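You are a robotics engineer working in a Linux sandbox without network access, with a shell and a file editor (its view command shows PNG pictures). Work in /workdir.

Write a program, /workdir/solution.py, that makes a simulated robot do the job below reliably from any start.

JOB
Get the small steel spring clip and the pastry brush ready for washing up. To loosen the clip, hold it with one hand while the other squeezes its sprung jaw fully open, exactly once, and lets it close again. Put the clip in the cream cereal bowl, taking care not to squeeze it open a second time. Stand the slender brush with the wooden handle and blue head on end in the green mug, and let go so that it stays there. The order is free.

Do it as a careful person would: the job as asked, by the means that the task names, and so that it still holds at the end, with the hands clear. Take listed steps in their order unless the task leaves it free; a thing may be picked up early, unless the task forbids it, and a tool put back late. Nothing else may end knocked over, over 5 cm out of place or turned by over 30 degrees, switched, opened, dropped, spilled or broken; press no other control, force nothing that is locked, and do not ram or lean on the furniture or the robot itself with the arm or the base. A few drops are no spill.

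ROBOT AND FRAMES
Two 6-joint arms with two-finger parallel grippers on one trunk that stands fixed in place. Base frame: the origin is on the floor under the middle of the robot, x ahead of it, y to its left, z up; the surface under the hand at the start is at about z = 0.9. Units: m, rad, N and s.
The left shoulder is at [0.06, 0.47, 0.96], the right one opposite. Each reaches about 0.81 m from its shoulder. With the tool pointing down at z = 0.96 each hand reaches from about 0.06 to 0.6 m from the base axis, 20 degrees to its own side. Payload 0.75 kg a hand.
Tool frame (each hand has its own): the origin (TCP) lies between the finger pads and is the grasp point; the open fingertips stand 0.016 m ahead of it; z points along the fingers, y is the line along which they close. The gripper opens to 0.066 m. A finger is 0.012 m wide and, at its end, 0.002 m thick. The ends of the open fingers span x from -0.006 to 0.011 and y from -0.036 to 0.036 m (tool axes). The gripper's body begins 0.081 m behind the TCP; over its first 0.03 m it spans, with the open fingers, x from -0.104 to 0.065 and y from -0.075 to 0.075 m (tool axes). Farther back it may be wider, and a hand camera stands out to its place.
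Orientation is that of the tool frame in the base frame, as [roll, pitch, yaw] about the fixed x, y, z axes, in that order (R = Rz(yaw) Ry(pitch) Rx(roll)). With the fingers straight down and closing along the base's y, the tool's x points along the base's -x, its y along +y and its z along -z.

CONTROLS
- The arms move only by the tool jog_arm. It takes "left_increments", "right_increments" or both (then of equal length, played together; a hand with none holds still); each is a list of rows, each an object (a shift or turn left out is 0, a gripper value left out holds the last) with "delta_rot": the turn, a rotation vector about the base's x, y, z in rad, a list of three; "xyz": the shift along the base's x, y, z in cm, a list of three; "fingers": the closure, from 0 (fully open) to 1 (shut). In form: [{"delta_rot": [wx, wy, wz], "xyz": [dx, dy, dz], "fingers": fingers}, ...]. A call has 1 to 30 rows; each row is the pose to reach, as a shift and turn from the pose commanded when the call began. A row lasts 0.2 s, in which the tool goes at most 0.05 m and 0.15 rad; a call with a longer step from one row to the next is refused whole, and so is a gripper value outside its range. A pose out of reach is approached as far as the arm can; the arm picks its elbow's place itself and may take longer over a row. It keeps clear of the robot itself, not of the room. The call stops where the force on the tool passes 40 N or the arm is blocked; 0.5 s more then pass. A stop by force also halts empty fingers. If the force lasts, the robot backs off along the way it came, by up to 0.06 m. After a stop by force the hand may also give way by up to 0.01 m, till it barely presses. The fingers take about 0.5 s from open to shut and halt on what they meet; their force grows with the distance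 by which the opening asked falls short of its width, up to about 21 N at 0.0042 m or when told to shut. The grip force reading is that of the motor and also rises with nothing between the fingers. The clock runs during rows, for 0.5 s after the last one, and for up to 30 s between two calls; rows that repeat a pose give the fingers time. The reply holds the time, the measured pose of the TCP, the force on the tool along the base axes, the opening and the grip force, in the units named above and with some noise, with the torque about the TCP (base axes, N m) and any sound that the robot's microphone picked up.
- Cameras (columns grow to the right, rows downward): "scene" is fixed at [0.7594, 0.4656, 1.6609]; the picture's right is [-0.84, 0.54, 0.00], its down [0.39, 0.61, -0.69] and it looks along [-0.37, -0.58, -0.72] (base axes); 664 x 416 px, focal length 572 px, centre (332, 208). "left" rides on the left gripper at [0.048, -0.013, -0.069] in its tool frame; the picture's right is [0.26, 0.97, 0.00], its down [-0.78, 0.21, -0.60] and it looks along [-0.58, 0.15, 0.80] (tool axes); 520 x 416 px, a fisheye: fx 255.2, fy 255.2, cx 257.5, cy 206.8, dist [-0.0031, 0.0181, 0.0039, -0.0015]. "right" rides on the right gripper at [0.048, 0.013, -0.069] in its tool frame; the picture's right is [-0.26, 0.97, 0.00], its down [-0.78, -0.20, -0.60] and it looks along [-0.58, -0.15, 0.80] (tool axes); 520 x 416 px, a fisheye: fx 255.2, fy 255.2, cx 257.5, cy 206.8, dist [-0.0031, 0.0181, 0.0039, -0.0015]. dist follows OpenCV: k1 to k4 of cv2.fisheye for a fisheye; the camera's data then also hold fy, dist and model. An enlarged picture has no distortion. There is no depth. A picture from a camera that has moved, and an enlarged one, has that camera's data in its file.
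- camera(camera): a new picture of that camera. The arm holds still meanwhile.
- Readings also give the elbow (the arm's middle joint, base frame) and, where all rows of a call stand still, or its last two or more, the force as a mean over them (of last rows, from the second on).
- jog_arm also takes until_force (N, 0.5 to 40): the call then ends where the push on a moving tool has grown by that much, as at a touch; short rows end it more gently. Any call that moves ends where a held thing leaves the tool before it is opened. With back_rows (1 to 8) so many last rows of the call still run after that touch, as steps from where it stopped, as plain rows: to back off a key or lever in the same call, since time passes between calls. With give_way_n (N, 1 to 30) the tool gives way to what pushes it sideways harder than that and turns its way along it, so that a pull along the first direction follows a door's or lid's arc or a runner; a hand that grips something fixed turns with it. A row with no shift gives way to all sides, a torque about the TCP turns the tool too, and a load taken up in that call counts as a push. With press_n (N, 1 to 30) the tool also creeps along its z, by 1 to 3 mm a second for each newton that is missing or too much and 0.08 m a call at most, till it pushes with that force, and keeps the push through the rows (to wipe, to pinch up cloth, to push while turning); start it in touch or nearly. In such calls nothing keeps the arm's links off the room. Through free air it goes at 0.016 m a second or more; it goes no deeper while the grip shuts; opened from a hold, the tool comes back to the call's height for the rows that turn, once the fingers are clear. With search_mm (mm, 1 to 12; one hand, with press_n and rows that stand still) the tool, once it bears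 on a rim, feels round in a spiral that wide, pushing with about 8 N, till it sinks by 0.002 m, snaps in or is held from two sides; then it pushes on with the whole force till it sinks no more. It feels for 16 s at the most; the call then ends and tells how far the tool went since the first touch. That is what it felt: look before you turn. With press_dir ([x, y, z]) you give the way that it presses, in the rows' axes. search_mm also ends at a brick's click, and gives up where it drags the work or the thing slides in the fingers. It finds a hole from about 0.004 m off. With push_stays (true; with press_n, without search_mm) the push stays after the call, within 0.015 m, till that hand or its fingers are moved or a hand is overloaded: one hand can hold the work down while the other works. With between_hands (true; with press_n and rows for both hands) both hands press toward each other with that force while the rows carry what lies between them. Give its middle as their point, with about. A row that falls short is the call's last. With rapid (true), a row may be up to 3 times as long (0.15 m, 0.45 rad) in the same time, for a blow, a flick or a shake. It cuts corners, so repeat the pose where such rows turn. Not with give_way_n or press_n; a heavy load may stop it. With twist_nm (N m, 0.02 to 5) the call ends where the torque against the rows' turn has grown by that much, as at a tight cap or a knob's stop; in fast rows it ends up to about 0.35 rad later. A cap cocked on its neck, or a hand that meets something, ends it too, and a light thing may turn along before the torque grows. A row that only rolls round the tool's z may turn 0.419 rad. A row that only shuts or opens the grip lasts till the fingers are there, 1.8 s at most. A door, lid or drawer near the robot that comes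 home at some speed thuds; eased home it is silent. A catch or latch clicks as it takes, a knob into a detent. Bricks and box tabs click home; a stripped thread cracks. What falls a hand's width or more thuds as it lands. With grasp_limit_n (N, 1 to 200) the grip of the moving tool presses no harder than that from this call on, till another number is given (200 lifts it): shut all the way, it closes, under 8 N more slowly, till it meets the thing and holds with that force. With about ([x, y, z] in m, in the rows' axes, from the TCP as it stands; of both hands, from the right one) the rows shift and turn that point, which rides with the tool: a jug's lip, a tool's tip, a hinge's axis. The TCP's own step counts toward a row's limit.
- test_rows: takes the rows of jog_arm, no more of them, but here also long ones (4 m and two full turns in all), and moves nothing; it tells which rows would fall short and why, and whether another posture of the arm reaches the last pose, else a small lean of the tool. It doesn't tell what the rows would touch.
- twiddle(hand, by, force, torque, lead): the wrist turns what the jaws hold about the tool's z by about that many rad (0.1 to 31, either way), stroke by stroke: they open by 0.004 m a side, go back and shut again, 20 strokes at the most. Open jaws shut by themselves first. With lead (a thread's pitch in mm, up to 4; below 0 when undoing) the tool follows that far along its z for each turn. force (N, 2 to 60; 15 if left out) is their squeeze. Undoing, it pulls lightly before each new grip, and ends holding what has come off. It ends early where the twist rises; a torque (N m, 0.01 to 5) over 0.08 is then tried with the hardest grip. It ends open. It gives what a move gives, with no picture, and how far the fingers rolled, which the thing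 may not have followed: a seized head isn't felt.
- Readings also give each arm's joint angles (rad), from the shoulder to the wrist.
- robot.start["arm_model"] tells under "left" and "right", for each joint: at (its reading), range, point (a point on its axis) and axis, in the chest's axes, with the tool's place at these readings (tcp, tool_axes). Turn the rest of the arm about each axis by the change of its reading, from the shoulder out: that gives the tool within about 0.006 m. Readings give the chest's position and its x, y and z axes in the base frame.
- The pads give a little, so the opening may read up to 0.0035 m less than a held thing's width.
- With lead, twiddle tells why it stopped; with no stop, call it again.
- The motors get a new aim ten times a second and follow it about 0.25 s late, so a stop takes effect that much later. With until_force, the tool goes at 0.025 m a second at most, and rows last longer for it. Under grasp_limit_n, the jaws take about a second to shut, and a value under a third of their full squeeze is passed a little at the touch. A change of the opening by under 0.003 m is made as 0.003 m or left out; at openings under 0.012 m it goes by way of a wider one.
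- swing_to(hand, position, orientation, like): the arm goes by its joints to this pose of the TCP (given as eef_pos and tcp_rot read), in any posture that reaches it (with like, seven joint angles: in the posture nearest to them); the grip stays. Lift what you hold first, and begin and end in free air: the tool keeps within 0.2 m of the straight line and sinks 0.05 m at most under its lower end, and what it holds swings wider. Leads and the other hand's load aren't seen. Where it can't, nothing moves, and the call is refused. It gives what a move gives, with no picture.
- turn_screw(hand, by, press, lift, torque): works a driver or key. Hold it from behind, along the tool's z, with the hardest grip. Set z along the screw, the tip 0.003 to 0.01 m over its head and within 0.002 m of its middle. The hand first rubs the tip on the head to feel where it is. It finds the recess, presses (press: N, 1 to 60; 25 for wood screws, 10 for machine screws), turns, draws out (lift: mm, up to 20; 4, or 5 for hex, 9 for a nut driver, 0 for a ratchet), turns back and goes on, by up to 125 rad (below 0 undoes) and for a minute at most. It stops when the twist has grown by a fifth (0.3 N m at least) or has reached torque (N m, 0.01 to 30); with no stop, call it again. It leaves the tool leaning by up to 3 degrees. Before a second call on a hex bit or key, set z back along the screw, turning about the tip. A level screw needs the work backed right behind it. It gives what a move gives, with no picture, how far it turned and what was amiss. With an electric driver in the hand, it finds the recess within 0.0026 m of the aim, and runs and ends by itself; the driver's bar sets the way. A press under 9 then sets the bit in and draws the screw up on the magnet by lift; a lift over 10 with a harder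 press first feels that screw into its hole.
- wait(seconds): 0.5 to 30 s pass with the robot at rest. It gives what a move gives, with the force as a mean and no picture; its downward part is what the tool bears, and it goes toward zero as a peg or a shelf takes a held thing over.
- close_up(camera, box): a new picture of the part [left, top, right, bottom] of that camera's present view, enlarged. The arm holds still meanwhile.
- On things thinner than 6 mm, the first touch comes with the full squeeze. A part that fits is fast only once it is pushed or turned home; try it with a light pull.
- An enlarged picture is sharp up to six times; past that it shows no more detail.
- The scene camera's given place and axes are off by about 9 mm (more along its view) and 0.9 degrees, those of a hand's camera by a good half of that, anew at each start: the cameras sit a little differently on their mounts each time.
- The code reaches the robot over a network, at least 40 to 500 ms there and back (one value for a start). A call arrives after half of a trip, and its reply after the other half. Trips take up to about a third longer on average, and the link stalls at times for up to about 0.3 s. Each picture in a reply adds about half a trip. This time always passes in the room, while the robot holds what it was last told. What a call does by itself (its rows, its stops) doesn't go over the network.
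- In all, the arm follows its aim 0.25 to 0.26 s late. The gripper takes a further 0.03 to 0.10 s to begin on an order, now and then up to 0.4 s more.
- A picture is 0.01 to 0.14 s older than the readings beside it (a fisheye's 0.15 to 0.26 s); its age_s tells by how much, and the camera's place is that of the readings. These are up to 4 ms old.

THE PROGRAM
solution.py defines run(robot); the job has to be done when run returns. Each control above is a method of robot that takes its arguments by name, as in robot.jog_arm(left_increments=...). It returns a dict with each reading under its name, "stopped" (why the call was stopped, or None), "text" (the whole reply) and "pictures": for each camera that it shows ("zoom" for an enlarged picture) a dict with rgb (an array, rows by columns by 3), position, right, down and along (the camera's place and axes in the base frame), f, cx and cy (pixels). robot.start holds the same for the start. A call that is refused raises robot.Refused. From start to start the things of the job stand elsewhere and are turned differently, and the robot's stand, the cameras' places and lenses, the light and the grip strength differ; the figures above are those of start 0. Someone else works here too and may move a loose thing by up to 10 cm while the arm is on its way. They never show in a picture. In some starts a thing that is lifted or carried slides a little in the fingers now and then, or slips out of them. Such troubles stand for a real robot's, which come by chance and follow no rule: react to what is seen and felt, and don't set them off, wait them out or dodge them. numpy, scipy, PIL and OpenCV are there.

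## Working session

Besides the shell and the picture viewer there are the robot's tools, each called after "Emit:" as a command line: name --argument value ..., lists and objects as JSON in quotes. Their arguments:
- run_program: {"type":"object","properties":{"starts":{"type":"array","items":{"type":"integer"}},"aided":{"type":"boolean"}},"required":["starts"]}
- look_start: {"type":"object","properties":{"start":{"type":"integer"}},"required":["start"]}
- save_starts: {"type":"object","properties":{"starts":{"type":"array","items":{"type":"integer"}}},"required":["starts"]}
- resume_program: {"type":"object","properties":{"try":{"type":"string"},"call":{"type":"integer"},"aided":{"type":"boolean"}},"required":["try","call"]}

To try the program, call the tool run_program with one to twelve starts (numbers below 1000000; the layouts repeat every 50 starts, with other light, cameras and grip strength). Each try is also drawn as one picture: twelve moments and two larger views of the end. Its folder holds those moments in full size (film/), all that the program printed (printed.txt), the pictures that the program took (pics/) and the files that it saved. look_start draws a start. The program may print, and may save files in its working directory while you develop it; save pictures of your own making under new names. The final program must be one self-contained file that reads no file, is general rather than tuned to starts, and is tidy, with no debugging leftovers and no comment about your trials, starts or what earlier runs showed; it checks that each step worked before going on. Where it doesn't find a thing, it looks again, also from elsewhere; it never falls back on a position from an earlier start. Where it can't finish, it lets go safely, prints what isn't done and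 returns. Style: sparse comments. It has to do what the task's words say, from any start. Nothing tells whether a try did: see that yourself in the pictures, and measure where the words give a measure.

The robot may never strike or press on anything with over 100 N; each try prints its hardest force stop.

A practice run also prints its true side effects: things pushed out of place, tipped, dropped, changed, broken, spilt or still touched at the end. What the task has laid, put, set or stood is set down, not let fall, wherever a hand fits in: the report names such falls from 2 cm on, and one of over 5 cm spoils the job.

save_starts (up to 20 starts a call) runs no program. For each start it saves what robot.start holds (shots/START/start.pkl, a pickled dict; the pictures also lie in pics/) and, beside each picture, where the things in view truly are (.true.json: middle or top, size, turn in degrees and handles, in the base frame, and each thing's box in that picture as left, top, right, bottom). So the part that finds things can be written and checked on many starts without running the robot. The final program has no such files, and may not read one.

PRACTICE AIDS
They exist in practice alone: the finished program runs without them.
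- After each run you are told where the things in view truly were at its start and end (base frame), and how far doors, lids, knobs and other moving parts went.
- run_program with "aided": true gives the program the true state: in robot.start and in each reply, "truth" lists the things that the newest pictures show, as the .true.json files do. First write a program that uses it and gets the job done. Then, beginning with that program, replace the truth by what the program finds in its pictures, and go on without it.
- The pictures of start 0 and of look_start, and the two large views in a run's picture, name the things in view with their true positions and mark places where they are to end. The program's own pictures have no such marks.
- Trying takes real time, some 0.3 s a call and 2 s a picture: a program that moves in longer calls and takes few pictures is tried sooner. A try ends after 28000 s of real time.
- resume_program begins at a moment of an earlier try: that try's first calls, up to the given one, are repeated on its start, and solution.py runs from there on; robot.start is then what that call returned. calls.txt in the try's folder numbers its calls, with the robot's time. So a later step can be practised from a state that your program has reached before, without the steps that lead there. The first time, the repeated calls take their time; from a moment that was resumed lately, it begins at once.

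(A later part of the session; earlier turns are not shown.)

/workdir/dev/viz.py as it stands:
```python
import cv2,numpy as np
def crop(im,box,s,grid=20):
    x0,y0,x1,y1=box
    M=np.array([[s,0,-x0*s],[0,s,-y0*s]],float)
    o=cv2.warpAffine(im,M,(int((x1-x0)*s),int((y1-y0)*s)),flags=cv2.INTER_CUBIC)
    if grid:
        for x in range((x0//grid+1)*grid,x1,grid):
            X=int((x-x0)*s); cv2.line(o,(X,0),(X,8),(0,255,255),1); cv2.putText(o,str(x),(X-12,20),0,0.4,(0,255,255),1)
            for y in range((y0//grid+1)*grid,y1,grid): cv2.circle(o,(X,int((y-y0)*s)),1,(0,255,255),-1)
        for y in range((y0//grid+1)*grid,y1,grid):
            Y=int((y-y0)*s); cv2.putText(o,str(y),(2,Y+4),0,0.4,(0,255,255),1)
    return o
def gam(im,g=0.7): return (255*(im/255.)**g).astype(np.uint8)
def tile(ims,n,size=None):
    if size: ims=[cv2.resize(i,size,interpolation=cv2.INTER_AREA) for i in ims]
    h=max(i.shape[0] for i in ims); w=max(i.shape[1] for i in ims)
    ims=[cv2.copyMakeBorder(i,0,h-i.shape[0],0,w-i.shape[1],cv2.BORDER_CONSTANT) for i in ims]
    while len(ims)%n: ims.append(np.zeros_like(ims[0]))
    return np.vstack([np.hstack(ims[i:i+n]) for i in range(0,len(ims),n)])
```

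```bash
cd /workdir/dev && wc -l src/*.py && cat src/i_job.py
```

```text
  167 src/a_kin.py
  132 src/b_view.py
  101 src/c_hand.py
  215 src/d_arm.py
  189 src/e_clip.py
  149 src/f_solid.py
   97 src/g_room.py
  274 src/h_plan.py
  486 src/i_job.py
 1810 total


# ------------------------------------------------------------------ the job

LOOKOUTS = [(0.45, 0.15, 0.0), (0.45, -0.15, 0.0), (0.36, 0.32, 0.5), (0.36, -0.32, -0.5), (0.58, 0.05, 0.6),
            (0.58, -0.05, -0.6), (0.6, 0.3, -0.5), (0.6, -0.3, 0.5), (0.3, 0.01, 0.0)]  # x, y, swing
CLIP_LIKELY, CLIP_SURE = 0.33, 0.4


def behind(T, distance):
    return T @ pose(p=[0, 0, -distance])


class Job:
    def __init__(self, robot):
        self.robot, self.room, self.scene = robot, Room(), SceneCamera(robot)
        self.arms = left, right = Arm(robot, "left"), Arm(robot, "right")
        left.other, right.other = right, left
        self.things = self.room.things
        self.missed = {name: [] for name in [*BODIES, *WALLS]}  # where each thing was expected in vain
        self.squeezed = self.in_bowl = self.in_mug = False
        self.witness = None  # the hand that watches the mug, once the brush may be in it
        self.patience = 0

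    def holder(self):
        return next((arm for arm in self.arms if arm.load), None)

    # ---- moving about

    def travel(self, arm, T):
        self.withdraw(arm)
        goal = None if T is None else arm.kin.inverse(T, 0)
        if goal is None:
            raise Setback("the %s arm cannot reach its next pose" % arm.hand)
        arm.move(lambda: route(self.room, arm, goal), 0.7 if arm.load else 1.0)

    def withdraw(self, arm):
        if arm.way_out is not None:
            way_out, arm.way_out = arm.way_out, None
            arm.go(way_out, within=0.012)

    def park(self, arm):
        T = pose(ry(np.pi), [0.28, 0.45 * SIDE[arm.hand], 1.17])
        if gap(arm.tool, T)[0] > 0.03:
            self.travel(arm, T)

    def face(self, arm, *view):
        self.travel(arm, plan_view(arm, *view))
        if not arm.load:
            arm.release(OPENING)

    # ---- looking

    def solids(self, view):
        lifted = self.witness or any(arm.load == "brush" for arm in self.arms)
        found = {name: SOLIDS[name].locate(view, self.things.get(name)) for name in (WALLS if lifted else SOLIDS)}
        solidshot('solids', view, found)  #D
        return {name: T for name, (T, _) in found.items() if T is not None}

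    def take_in(self, view, found):
        """Notes where things stand. A hand's view from afar is the least exact, and only counts if it brings news."""
        for name, T in found.items():
            T, middle = at_rest(name, view.grounded(T)), SOLIDS[name].bounds.mean(0)
            far = 0.0 if view.tool is None else np.linalg.norm(apply(T, middle) - view.tool[:3, 3])
            if name not in self.things or far < 0.22 or np.linalg.norm(apply(T - self.things[name], middle)) > 0.15 * far:
                self.things[name] = T

    def survey(self, lookout=None):
        """Takes in the counter with the scene camera, or with a hand that looks at a place."""
        eye = self.scene
        if lookout:
            eye = self.holder() or self.arms[int(lookout[1] < 0)]
            self.park(eye.other)
            self.face(eye, ring(0.1, TABLE, np.arange(6)) + [*lookout[:2], 0], 0.36, 0.95, lookout[2])
        view = eye.look()
        found = self.solids(view)
        correction = eye.level(view, found) if lookout else np.eye(4)
        self.take_in(view, {name: correction @ T for name, T in found.items()})
        self.room.chart(view)
        note('survey', lookout, {n: self.things[n][:3, 3] for n in found}, lookout and np.degrees(rotvec(eye.kin.skew)))  #D
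        return eye, view

    def search(self, name, lookout):
        eye, view = self.survey(lookout)
        found = []
        for place in tangles(view)[:5] if name == "clip" else []:
            close = eye.zoom(place, 0.075)
            T, score = find_clip(close)
            clipshot('spot', close, T, score)  #D
            if score > CLIP_LIKELY:
                T = at_rest("clip", close.grounded(T))
                hemmed = 1 - self.room.read(self.room.bare, apply(T, CLIP_MIDDLE) + ring(0.06, 0, np.arange(19))).mean()
                vain = sum(gap(T, miss)[0] < 0.06 for miss in self.missed["clip"])
                found.append((T, score - 0.1 * hemmed - 0.06 * vain))
                note('spot', score, hemmed, vain, T[:3, 3])  #D
            if best_of(found)[1] > CLIP_SURE:
                break
        if best_of(found)[1] > CLIP_LIKELY:
            self.things["clip"] = best_of(found)[0]

    def need(self, name):
        """Looks from one place after another until it is known where a thing is."""
        for lookout in [None] + [(*miss[:2, 3], 0.0) for miss in self.missed[name][-1:]] + LOOKOUTS:
            if name in self.things:
                break
            if lookout in LOOKOUTS and self.holder():
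                self.lay(self.holder(), self.arms)
            self.attempt(self.search, name, lookout)
        if name not in self.things:
            self.patience -= 5
            raise Setback("the %s is nowhere to be seen" % name)
        self.room.refresh()

    def update(self, name, seen):
        """Notes a close sighting; returns how far the thing is from where it was taken to be."""
        expected = self.things.pop(name)
        if seen is None:
            self.missed[name].append(expected)
            raise Setback("the %s is not where it was" % name)
        self.things[name] = at_rest(name, seen)
        points = BODIES[name][:, :3] if name in BODIES else np.zeros((1, 3))
        note('update', name, 1e3 * (apply(self.things[name], GRIPS.get(name, UP * 0)) - apply(expected, GRIPS.get(name, UP * 0))), np.degrees(rotvec(seen[:3, :3] @ expected[:3, :3].T)))  #D
        return np.linalg.norm(apply(self.things[name], points) - apply(expected, points), axis=1).max()

    def sight(self, arm, name, afresh=False):
        if name in SOLIDS:
            view = arm.look()
            T, score = SOLIDS[name].locate(view, self.things[name])
            solidshot('sight', view, {name: (T, score)})  #D
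            return self.update(name, T)
        view = arm.zoom(apply(self.things[name], CLIP_CORNERS), 0.035 if afresh else 0.01)
        T, score = find_clip(view) if afresh else track_clip(view, self.things[name], 0.009, 0.1, UP)
        clipshot('sight', view, T, score)  #D
        return self.update(name, T if score > CLIP_LIKELY else None)

    def check_grip(self, arm):
        """Sees how the clip sits in the fingers; returns how far it has slid."""
        before = apply(arm.grip, CLIP_CORNERS)
        view = arm.zoom(apply(arm.tool, before), 0.015)
        T, score = track_clip(view, view.tool @ arm.grip, 0.015, 0.4, view.tool[:3, 1])
        clipshot('held', view, T, score)  #D
        if score > CLIP_LIKELY:
            T = inv(view.tool) @ T
            steadied = between(arm.grip, T, 0.6 if gap(arm.grip, T)[1] < 0.14 else 1.0)
            arm.grip = through(steadied[:3, :3], HOOK, apply(T, HOOK))
        note('grip', score, arm.width, 1e3 * apply(arm.grip, HOOK), np.degrees(rotvec(arm.grip[:3, :3] @ ry(np.pi))))  #D
        return np.linalg.norm(apply(arm.grip, CLIP_CORNERS) - before, axis=1).max()

    # ---- taking and laying down

    def take(self, name, plan, takers):
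        """Picks a thing up as the next step needs it, else in any way that lets it be moved."""
        for arms, makeshift, limit in ((takers, False, 3.0), (self.arms, True, np.inf)):
            T, cost, arm = min((plan(self.room, arm, makeshift) + (arm,) for arm in arms), key=lambda found: found[1])
            note('take', name, makeshift, arm.hand, cost)  #D
            if cost < limit:
                return self.pick(arm, name, inv(T) @ self.things[name])
        self.missed[name].append(self.things.pop(name))
        raise Setback("no hand can get at the %s" % name)

    def pick(self, arm, name, grip):
        self.park(arm.other)
        self.travel(arm, hover(arm, self.things[name] @ inv(grip), spare=0.35))
        arm.release(OPENING)
        view = arm.look()
        self.take_in(view, {other: T for other, T in self.solids(view).items() if other != name})
        for height, tolerance in ((0.04, 0.06), (0.014, 0.02), (0.0, 0.014)):
            moved = self.sight(arm, name, afresh=arm.way_out is None)
            T = self.things[name] @ inv(grip)
            if moved > tolerance or grasp_cost(self.room, arm, name, T, 0.2) == np.inf:
                raise Setback("the %s lies otherwise than expected" % name)
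            above = hover(arm, T, spare=0.1)
            if arm.way_out is None:
                arm.go(above)
                arm.set_width(GAPE[name])
            arm.way_out = above
            if height:
                arm.go(between(T, above, height / (above - T)[2, 3]), 0.3, 0.002 + height / 20)
        arm.touch_down(T)
        arm.set_width(0.0)
        note('closed', arm.width)  #D
        if not 0.006 < arm.width < 0.027:
            arm.release(GAPE[name])
            raise Setback("the fingers missed the %s" % name)
        lying = self.things.pop(name)
        arm.load, arm.grip, arm.mishaps = name, inv(arm.tool) @ lying, 0
        arm.grip[1, 3] -= apply(arm.grip, apply(inv(arm.grip), TIP) * [1, 0, 0] + GRIPS[name] * UP)[1]
        arm.floor = apply(lying, GRIPS[name])[2] - grip_height(name, lying)
        self.withdraw(arm)

    def lay(self, arm, takers=()):
        name, T = arm.load, plan_lay(self.room, arm, takers)
        if T is None:
            raise Setback("there is no place to lay the %s" % name)
        self.travel(arm, hover(arm, T))
        arm.way_out = arm.tool
        arm.go(shifted(T, 0.015 * UP), 0.3, 0.003)
        arm.touch_down(shifted(T, 0.002 * UP))
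        self.things[name] = at_rest(name, arm.tool @ arm.grip)
        arm.release(GAPE[name])
        self.withdraw(arm)

    def reaching(self, name, reach):
        """The arms that get to a vessel; the nearer one in any case."""
        distances = [np.linalg.norm(self.things[name][:3, 3] - arm.kin.shoulder) for arm in self.arms]
        return [arm for arm, d in zip(self.arms, distances) if d <= max(reach, min(distances))]

    # ---- the clip

    def clip_step(self):
        self.need("bowl")
        arm, takers = self.holder(), self.reaching("bowl", 0.77)
        if arm is None:
            self.in_bowl = self.squeezed and "clip" not in self.things and self.clip_in_bowl()
            if not self.in_bowl:
                self.need("clip")
                self.take("clip", plan_clip_grasp, takers)
            return
        self.park(arm.other)
        self.check_grip(arm)
        plan = plan_drop(self.room, arm, arm.grip)[0] if self.squeezed else plan_meeting(self.room, arm)
        if plan is None:
            self.lay(arm, takers)
        elif self.squeezed:
            self.put_in_bowl(arm, plan)
        else:
            self.squeeze(arm.other, self.meet(arm, *plan), plan[1])

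    def meet(self, holder, clip, side):
        """Brings the other hand's fingers around lever and stem; returns the clip's pose as that hand sees it."""
        arm, (ready, width) = holder.other, pinch(0, side, 0.002)
        self.travel(holder, clip @ inv(holder.grip))
        self.check_grip(holder)
        note('room', side, pinch_room(holder.grip, side))  #D
        if pinch_room(holder.grip, side) < 0:
            raise Setback("the clip has slid in the fingers")
        clip = holder.tool @ holder.grip
        arm.release(OPENING)
        self.travel(arm, behind(clip @ ready, 0.07))
        for distance, doubt in ((0.035, 0.033), (0.0, 0.009), (0.0, 0.006)):
            view = arm.zoom(apply(clip, CLIP_CORNERS), doubt + 0.003)
            seen, score = track_clip(view, clip, doubt, 0.2, clip[:3, 1], 0.015)
            if seen is not None:
                hide_fingers(view, seen @ inv(holder.grip), holder.width)
                seen, score = polish_clip(view, seen, clip_wire(0.0015), 0.008)
            clipshot('meet', view, seen, score)  #D
            if score < CLIP_LIKELY - 0.04:
                raise Setback("the %s hand does not see the clip" % arm.hand)
            note('meet', score, 1e3 * apply(inv(clip) @ seen, COIL) - 1e3 * COIL, np.degrees(rotvec(clip[:3, :3].T @ seen[:3, :3])))  #D
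            clip = seen
            if arm.way_out is None:
                arm.set_width(width + 0.014)
                arm.go(behind(clip @ ready, 0.06))
            arm.way_out = behind(clip @ ready, 0.075)
            arm.go(behind(clip @ ready, distance), 0.3, 0.002)
        return clip

    def squeeze(self, arm, clip, side):
        def close_to(share, extra):
            T, width = pinch(share, side)
            q = arm.kin.inverse(clip @ T, -0.3)
            arm.follow([arm.q if q is None else q], 0.3, [max(0.0, width + extra)])
            note('close', share, width, arm.width, arm.other.width, 1e3 * (arm.tool - clip @ T)[:3, 3])  #D

        def opened():
            view = arm.zoom(apply(clip, CLIP_CORNERS), 0.008)
            T, share, score = track_jaw(view, clip)
            clipshot('jaw%.2f' % share, view, T, score, share * JAW_TRAVEL); note('jaw', share, score, (TRUE('clip jaw') or {}).get('now'))  #D
            return share

        shares, seen = [0.0], []
        try:
            for step in range(1, 7):
                shares.append(step / 6)
                close_to(shares[-1], -0.002)
                if step in (3, 5):
                    seen.append(opened())
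                if step == 3 and seen[0] < 0.1:
                    raise Setback("the fingers missed the lever")
            arm.set_width(0.0)
            seen.append(opened())
            note('full', arm.width)  #D
            self.squeezed = 0.0105 < arm.width < 0.018 or max(seen) > 0.8
        finally:
            for share in shares[-2::-1]:
                close_to(share, 0.0 if share else 0.014)
        self.withdraw(arm)
        if not self.squeezed:
            raise Setback("the jaw did not open fully")

    def put_in_bowl(self, arm, T):
        above = hover(arm, T, placed(arm.grip, BODIES["clip"]), 0.4)
        bowl = self.things["bowl"][:3, 3]
        self.travel(arm, above)
        for share, tolerance in ((0.5, 0.04), (1.0, 0.015)):
            if self.sight(arm, "bowl") > tolerance:
                raise Setback("the bowl stands otherwise than expected")
            if self.check_grip(arm) > 0.008:
                raise Setback("the clip has slid in the fingers")
            shift = self.things["bowl"][:3, 3] - bowl
            if arm.line(shifted(above, shift), shifted(T, shift)) is None:
                raise Setback("the bowl is farther than expected")
            if arm.way_out is None:
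                arm.go(shifted(above, shift))
            arm.way_out = shifted(above, shift)
            arm.go(shifted(between(above, T, share), shift), 0.3, 0.003 if share < 1 else 1.0)
        note('drop', apply(arm.tool @ arm.grip, CLIP_MIDDLE) - self.things['bowl'][:3, 3]); self.scene.zoom(T[:3, 3], 0.1); note(TRUE('wire hanging clip'))  #D
        arm.release(0.026)
        self.withdraw(arm)

    def clip_in_bowl(self):
        arm = min(self.arms, key=lambda arm: gap(arm.tool, self.things["bowl"])[0])
        self.park(arm.other)
        for swing in (0.0, 0.7, -0.7):
            inside = apply(self.things["bowl"], ring(0.055, 0.025, np.arange(6)))
            self.face(arm, inside, 0.24, 1.1, swing)
            self.sight(arm, "bowl")
            view = arm.zoom(inside, 0.015)
            T, score = find_clip(view, self.things["bowl"][2, 3] + 0.012)
            clipshot('inbowl', view, T, score)  #D
            if score > CLIP_LIKELY - 0.06 and np.linalg.norm(apply(T, CLIP_MIDDLE) - inside.mean(0)) < 0.06:
                return True
        return False

    # ---- the brush

    def brush_step(self):
        self.need("mug")
        arm = self.holder()
        if arm is None:
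            self.in_mug = self.witness is not None and self.brush_in_mug(self.witness)
            if not self.in_mug:
                self.need("brush")
                self.take("brush", plan_brush_grasp, self.arms)
            return
        stance = plan_stand(self.room, arm, arm.grip)
        if stance is None:
            self.lay(arm, self.reaching("mug", 0.0))
        else:
            self.stand_in_mug(arm, stance)

    def close_mug(self, eye):
        view = eye.zoom(apply(self.things["mug"], SOLIDS["mug"].bounds), 0.06 if eye is self.scene else 0.03)
        T, score = SOLIDS["mug"].locate(view, self.things["mug"])
        solidshot('mug', view, {'mug': (T, score)})  #D
        return None if T is None else at_rest("mug", T)

    def hanging(self, eye, arm, slide):
        """One camera's sight of the held brush, which may have turned in the fingers:
        its pose from the mug (or None), and the line of sight."""
        mug, solid = self.close_mug(eye), SOLIDS["brush"]
        if mug is None:
            return None, None
        expected = mug @ inv(self.things["mug"]) @ arm.tool @ arm.grip
        view = eye.zoom(apply(expected, solid.bounds), 0.03 + 0.05 * slide)
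        turns = [rot(b * view.camera[:3, 2]) @ expected[:3, :3] @ ry(a)
                 for a in np.linspace(-slide, slide, 2 * int(slide / 0.07) + 1) for b in (-0.04, 0, 0.04)]
        T, score = solid.search(view, turns, apply(expected, GRIPS["brush"]), 0.04, 0.015, 0.02, GRIPS["brush"])
        hide_fingers(view, through(arm.tool[:3, :3], apply(arm.grip, GRIPS["brush"]), apply(T, GRIPS["brush"])), arm.width)
        T, score = best_of([(T, score), solid.fit(view, T, 0.01)])
        solidshot('watch', view, {'brush': (T, score)})  #D
        return (inv(mug) @ T if score > 0.45 else None), unit(T[:3, 3] - view.camera[:3, 3])

    def watch(self, arm):
        """Brings the brush's grip and the mug's place into line with what the other hand and the scene camera see."""
        def adopt(seen):
            self.things["mug"] = pose(p=apply(arm.tool @ arm.grip - seen, GRIPS["brush"]))
            arm.grip = inv(arm.tool) @ self.things["mug"] @ seen

        seen, ray = self.hanging(arm.other, arm, 0.6)
        if seen is None:
            raise Setback("the %s hand does not see the brush" % arm.other.hand)
        note('watch', 1e3 * seen[:3, 3], np.degrees(rotvec((arm.tool @ arm.grip)[:3, :3].T @ seen[:3, :3])), brush_truth())  #D
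        adopt(seen)
        second, other_ray = self.hanging(self.scene, arm, 0.15)
        if second is not None:
            across, miss = np.cross(ray, other_ray), np.cross((second - seen)[:3, 3], other_ray)
            further = across @ miss / (across @ across + 0.15)
            note('scene', 1e3 * further, 1e3 * np.linalg.norm(miss - further * across), 1e3 * (seen[:3, 3] + further * ray))  #D
            if np.linalg.norm(miss - further * across) < 0.008 and abs(further) < 0.025:
                adopt(shifted(seen, further * ray))

    def face_mug(self, eye, swing, postures=()):
        column = np.concatenate([ring(0.035, z, np.arange(6)) for z in np.arange(0, 0.34, 0.04)])
        self.face(eye, apply(self.things["mug"], column), 0.28, 0.35, -swing * SIDE[eye.hand], postures)

    def stand_in_mug(self, arm, stance):
        def aim(height):
            return stand_pose(self.room, arm, arm.grip, *stance, height)

        eye = arm.other
        postures = [arm.kin.inverse(T, 0) for T in (aim(OVER_MUG), aim(MUG_FLOOR), behind(aim(MUG_FLOOR), 0.07))]
        self.park(eye)
        self.witness = eye
        self.travel(arm, aim(OVER_MUG + 0.015))
        self.face_mug(eye, RANDOM.uniform(0.3, 0.8), postures)
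        view = eye.look()
        eye.level(view, self.solids(view))
        for _ in range(5):
            if self.sight(eye, "mug") > 0.05:
                raise Setback("the mug stands otherwise than expected")
            sighted = self.things["mug"]
            self.watch(arm)
            if gap(arm.tool, aim(OVER_MUG - 0.008))[0] < 0.007 and gap(arm.tool, aim(0))[1] < 0.08:
                break
            arm.go(aim(OVER_MUG - 0.008), 0.3, 0.003)
        else:
            raise Setback("the brush does not come to rest over the mug")
        arm.way_out = aim(OVER_MUG - 0.008)
        arm.go(aim(OVER_MUG - 0.018), 0.3, 0.003, 1)
        arm.go(aim(MUG_FLOOR), 0.3)
        self.scene.zoom(sighted[:3, 3] + 0.1 * UP, 0.13); note('low', brush_truth())  #D
        self.things["mug"] = sighted
        if self.sight(eye, "mug") > 0.02:
            raise Setback("the mug has moved")
        self.things["brush"] = arm.tool @ arm.grip
        arm.release(0.045)
        arm.way_out = behind(arm.tool, 0.07)
        self.park(arm)

    def handle_in_mug(self, eye):
        """The pose of the brush, if this camera sees its handle rise out of the mug."""
        mug = self.close_mug(eye)
        if mug is None:
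            return None
        view = eye.zoom(apply(mug, box([-0.07, -0.07, 0.07], [0.07, 0.07, 0.2])), 0.03)
        hide(view, apply(mug, np.concatenate([ring(r, z, np.arange(0, 6.2, 0.4)) for r, z in MUG])), 0)
        turns = [rz(a) @ ry(lean) @ rz(spin) @ ry(np.pi / 2)
                 for a in np.arange(0, 6.2, 0.2) for lean in (0.25, 0.4, 0.55) for spin in (0.0, 0.8, -0.8)]
        T, score = SOLIDS["brush"].search(view, turns, apply(mug, 0.037 * UP), 0.02, 0.015, 0.06)
        solidshot('stood', view, {'brush': (T, score)}); note('stood', score, 1e3 * (T - mug)[:3, 3], T[:3, 0], brush_truth())  #D
        return shifted(T, (self.things["mug"] - T)[:3, 3]) if score > 0.55 and gap(T, mug)[0] < 0.08 else None

    def brush_in_mug(self, eye):
        self.park(eye.other)
        for swing in (None, 0.1, 0.9):
            if swing:
                self.face_mug(eye, swing)
            for camera in (eye, self.scene):
                T = self.handle_in_mug(camera)
                if T is not None:
                    self.things["brush"] = T
                    return True
        self.witness = None
        self.things.pop("brush", None)
        return False

    # ---- the whole

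    def attempt(self, step, *arguments):
        try:
            step(*arguments)
            return True
        except (Setback, self.robot.Refused) as trouble:
            print("Setback: %s." % trouble)
            return False

    def persist(self, step, done):
        self.patience = 24
        while not done() and self.patience > 0:
            self.patience -= 1
            if not self.attempt(step):
                for arm in sorted(self.arms, key=lambda arm: bool(arm.load)):
                    self.attempt(self.withdraw, arm)
                    arm.mishaps += 1
                    if arm.load and arm.mishaps > 4:
                        self.attempt(self.lay, arm, self.arms)
        for _ in range(3):
            if self.holder():
                self.attempt(self.lay, self.holder())

    def run(self):
        for lookout in (None, LOOKOUTS[1], LOOKOUTS[0]):
            self.attempt(self.survey, lookout)
        self.persist(self.clip_step, lambda: self.in_bowl)
        if not self.holder():
            self.persist(self.brush_step, lambda: self.in_mug)
        for arm in self.arms:
            self.attempt(self.park, arm)
        missing = [text for text, done in (("squeezing the clip", self.squeezed), ("the clip in the bowl", self.in_bowl),
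                                           ("the brush in the mug", self.in_mug)) if not done]
        print("Not done: %s." % ", ".join(missing) if missing else "Done.")


def run(robot):
    Job(robot).run()
```

```bash
cd /workdir/dev && cat n.sh; ./n.sh 014_start31 | cut -c1-260
```

```text
#!/bin/bash
grep -vE "${2:- go | close | jaw |SOUND|'name'| scene }" /workdir/runs/$1/notes.txt | sed 's/array//g; s/  */ /g; s/\(\.[0-9]\{3\}\)[0-9]*/\1/g' | cut -c1-150
[1 0s] survey None {'bowl': ([0.608, 0.132, 0.9 ]), 'mug': ([ 0.516, -0.061, 0.9 ]), 'brush': ([ 0.211, -0.167, 0.9 ])} None
[4 12s] survey (0.45, -0.15, 0.0) {'mug': ([ 0.516, -0.061, 0.9 ]), 'brush': ([ 0.173, -0.192, 0.902])} [ 0.214 -0.724 0. ]
[7 19s] survey (0.45, 0.15, 0.0) {'bowl': ([0.608, 0.132, 0.9 ]), 'mug': ([ 0.516, -0.061, 0.9 ]), 'brush': ([ 0.173, -0.192, 0.902])} [-1.29 -0.74 0.
[8 19s] survey None {'bowl': ([0.608, 0.132, 0.9 ]), 'mug': ([ 0.515, -0.062, 0.9 ]), 'brush': ([ 0.211, -0.167, 0.9 ])} None
[9 19s] spot 0.497 0.421 0 [0.259 0.16 0.889]
[9 19s] take clip False left 0.022
[12 29s] update clip [8.147 4.384 9.081] [ 6.808 -10.665 4.378]
[16 38s] update clip [-1.897 -1.753 -3.749] [ 5.053 -11.027 -0.281]
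[18 42s] update clip [-1.493 -0.903 -0.22 ] [ 4.796 -11.73 -0.551]
[24 53s] closed 0.011
[26 57s] grip 0.530 0.011 [ 6.851 -0.086 -2.253] [ -1.699 -14.669 0.795]
[29 71s] grip 0.490 0.011 [ 5.979 -0.057 0.05 ] [ -1.796 -18.381 0.236]
[29 71s] room 1 0.009
[31 76s] meet 0.608 [ 4.503 -3.623 -2.788] [-0.851 0.355 1.891]
[37 86s] meet 0.641 [ 1.181 1.576 -1.354] [-0.096 0.424 2.175]
[40 92s] meet 0.578 [ 0.959 -1.152 1.405] [ 1.123 -0.599 0.825]
[46 104s] STOPPED stopped in row 2 (right hand): the held thing left the tool; the commanded pose is now the measured one
[47 105s] STOPPED stopped in row 4 (right hand): the held thing left the tool; the commanded pose is now the measured one
[51 110s] full 0.016
[60 129s] grip 0.333 0.011 [12.314 -1.166 26.739] [ -4.32 -17.04 -0.652]
[62 140s] update bowl [-4.285 -2.091 -0.849] [-0.551 0.049 -0.138]
[63 140s] grip 0.486 0.011 [18.065 -1.585 20.122] [ -3.209 -16.283 -3.373]
Setback: the clip has slid in the fingers.
[64 140s] grip 0.479 0.011 [18.61 -1.398 24.282] [ -1.839 -12.152 -4.741]
[66 155s] update bowl [-1.532 2.149 -0.016] [-0.486 -0.057 0.028]
[67 155s] grip 0.507 0.011 [13.89 -1.656 7.808] [ -1.251 -15.658 -5.357]
Setback: the clip has slid in the fingers.
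[68 155s] grip 0.516 0.011 [14.019 -1.711 7.616] [ -1.18 -17.081 -5.682]
[70 166s] update bowl [-1.427 0.611 -2.353] [ 0.092 0.165 -0.073]
[71 166s] grip 0.530 0.011 [17.18 -2.148 15.907] [ -0.826 -16.413 -5.826]
Setback: the clip has slid in the fingers.
[72 166s] grip 0.516 0.011 [19.529 -2.551 19.694] [ -0.46 -17.628 -5.776]
[74 180s] update bowl [-0.903 -4.863 0.17 ] [-0.611 0.079 0.12 ]
[75 180s] grip 0.497 0.011 [15.392 -1.406 17.001] [ 0.018 -16.683 -5.638]
[81 192s] update bowl [ 0.924 0.174 -0.364] [-1.333 -0.01 -0.162]
[82 192s] grip 0.498 0.011 [15.584 -1.431 19.74 ] [ 0.769 -19.843 -5.358]
[83 198s] drop [-0.001 0.002 0.044]
[89 210s] update bowl [-1.395 2.225 -1.724] [-0.829 0.172 1.321]
[90 210s] take brush False right 0.298
[95 229s] update brush [13.99 -9.492 26.46 ] [ 0.029 -0.031 4.549]
[99 237s] update brush [-5.941 -1.369 -7.206] [ 0.09 0.684 -0.479]
[101 239s] update brush [-0.192 0.415 -3.496] [0.784 1.567 0.008]
[106 247s] closed 0.015
[113 270s] update mug [ -9.844 -10.378 -14.905] [0.749 0.615 0.409]
[115 270s] watch [ 20.863 23.881 118.427] [ 5.44 6.459 -2.375] ('TRUE tip', ([ 19.019, 23.549, 118.123]), 83, [1.017, 1.224])
[120 277s] update mug [ -3.196 0.653 -14.592] [ 0.88 0.725 -0.464]
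[122 277s] watch [ -4.662 5.2 117.252] [-0.289 0.006 -1.069] ('TRUE tip', ([ -6.061, -1.165, 116.904]), 79, [1.015, 1.22])
[127 285s] low ('TRUE tip', ([ -6.475, -11.232, 15.542]), 79, [0.913, 1.119])
[128 285s] update mug [ 0.012 -0.012 0.212] [0.694 0.836 0.321]
[133 296s] stood 0.913 [ 8.754 -43.661 0.083] [-0.418 -0.328 -0.847] ('TRUE tip', ([-14.366, -18.486, 10.529]), 59, [0.907, 1.089])
Done.
[134 302s] cpu 74.39
```

```bash
cd /workdir/dev && cat show.py; ls /workdir/runs/014_start31 | head -80; python show.py 014_start31 'held' 4 400; grep -n "'name'" /workdir/runs/014_start31/notes.txt | cut -c1-500
```

```text
import sys,glob,re,cv2
from viz import tile
# show.py runglob regex ncols size
fs=[f for f in sorted(glob.glob(f'/workdir/runs/{sys.argv[1]}/dbg_*.jpg')) if re.search(sys.argv[2],f.split('/')[-1])]
n=int(sys.argv[3]) if len(sys.argv)>3 else 5; S=int(sys.argv[4]) if len(sys.argv)>4 else 380
ims=[]
for f in fs:
    im=cv2.imread(f); s=S/max(im.shape[:2]); im=cv2.resize(im,None,fx=s,fy=s,interpolation=cv2.INTER_AREA)
    cv2.putText(im,f.split('/')[-2].split('start')[1],(4,im.shape[0]-6),0,0.5,(0,255,0),1); ims.append(im)
print(len(fs)); cv2.imwrite('/workdir/dev/v.png',tile(ims,n))
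calls.txt
dbg_001_001_solids.jpg
dbg_002_004_solids.jpg
dbg_003_007_solids.jpg
dbg_004_008_solids.jpg
dbg_005_009_spot.jpg
dbg_006_011_solids.jpg
dbg_007_012_sight.jpg
dbg_008_016_sight.jpg
dbg_009_018_sight.jpg
dbg_010_026_held.jpg
dbg_011_029_held.jpg
dbg_012_031_meet.jpg
dbg_013_037_meet.jpg
dbg_014_040_meet.jpg
dbg_015_045_jaw0.67.jpg
dbg_016_048_jaw1.00.jpg
dbg_017_051_jaw1.00.jpg
dbg_018_060_held.jpg
dbg_019_062_sight.jpg
dbg_020_063_held.jpg
dbg_021_064_held.jpg
dbg_022_066_sight.jpg
dbg_023_067_held.jpg
dbg_024_068_held.jpg
dbg_025_070_sight.jpg
dbg_026_071_held.jpg
dbg_027_072_held.jpg
dbg_028_074_sight.jpg
dbg_029_075_held.jpg
dbg_030_081_sight.jpg
dbg_031_082_held.jpg
dbg_032_089_sight.jpg
dbg_033_090_inbowl.jpg
dbg_034_094_solids.jpg
dbg_035_095_sight.jpg
dbg_036_099_sight.jpg
dbg_037_101_sight.jpg
dbg_038_112_solids.jpg
dbg_039_113_sight.jpg
dbg_040_114_mug.jpg
dbg_041_115_watch.jpg
dbg_042_116_mug.jpg
dbg_043_117_watch.jpg
dbg_044_120_sight.jpg
dbg_045_121_mug.jpg
dbg_046_122_watch.jpg
dbg_047_123_mug.jpg
dbg_048_124_watch.jpg
dbg_049_128_sight.jpg
dbg_050_132_mug.jpg
dbg_051_133_stood.jpg
film
film.png
log.pkl
notes.txt
pics
printed.txt
solution.py
11
70:[84 198s] {'name': 'wire hanging clip', 'centre': [0.601, 0.147, 0.97], 'size': [0.016, 0.032, 0.085], 'yaw': -69.0, 'tilt': 52, 'foot_top_z': [0.93, 1.011]}
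```

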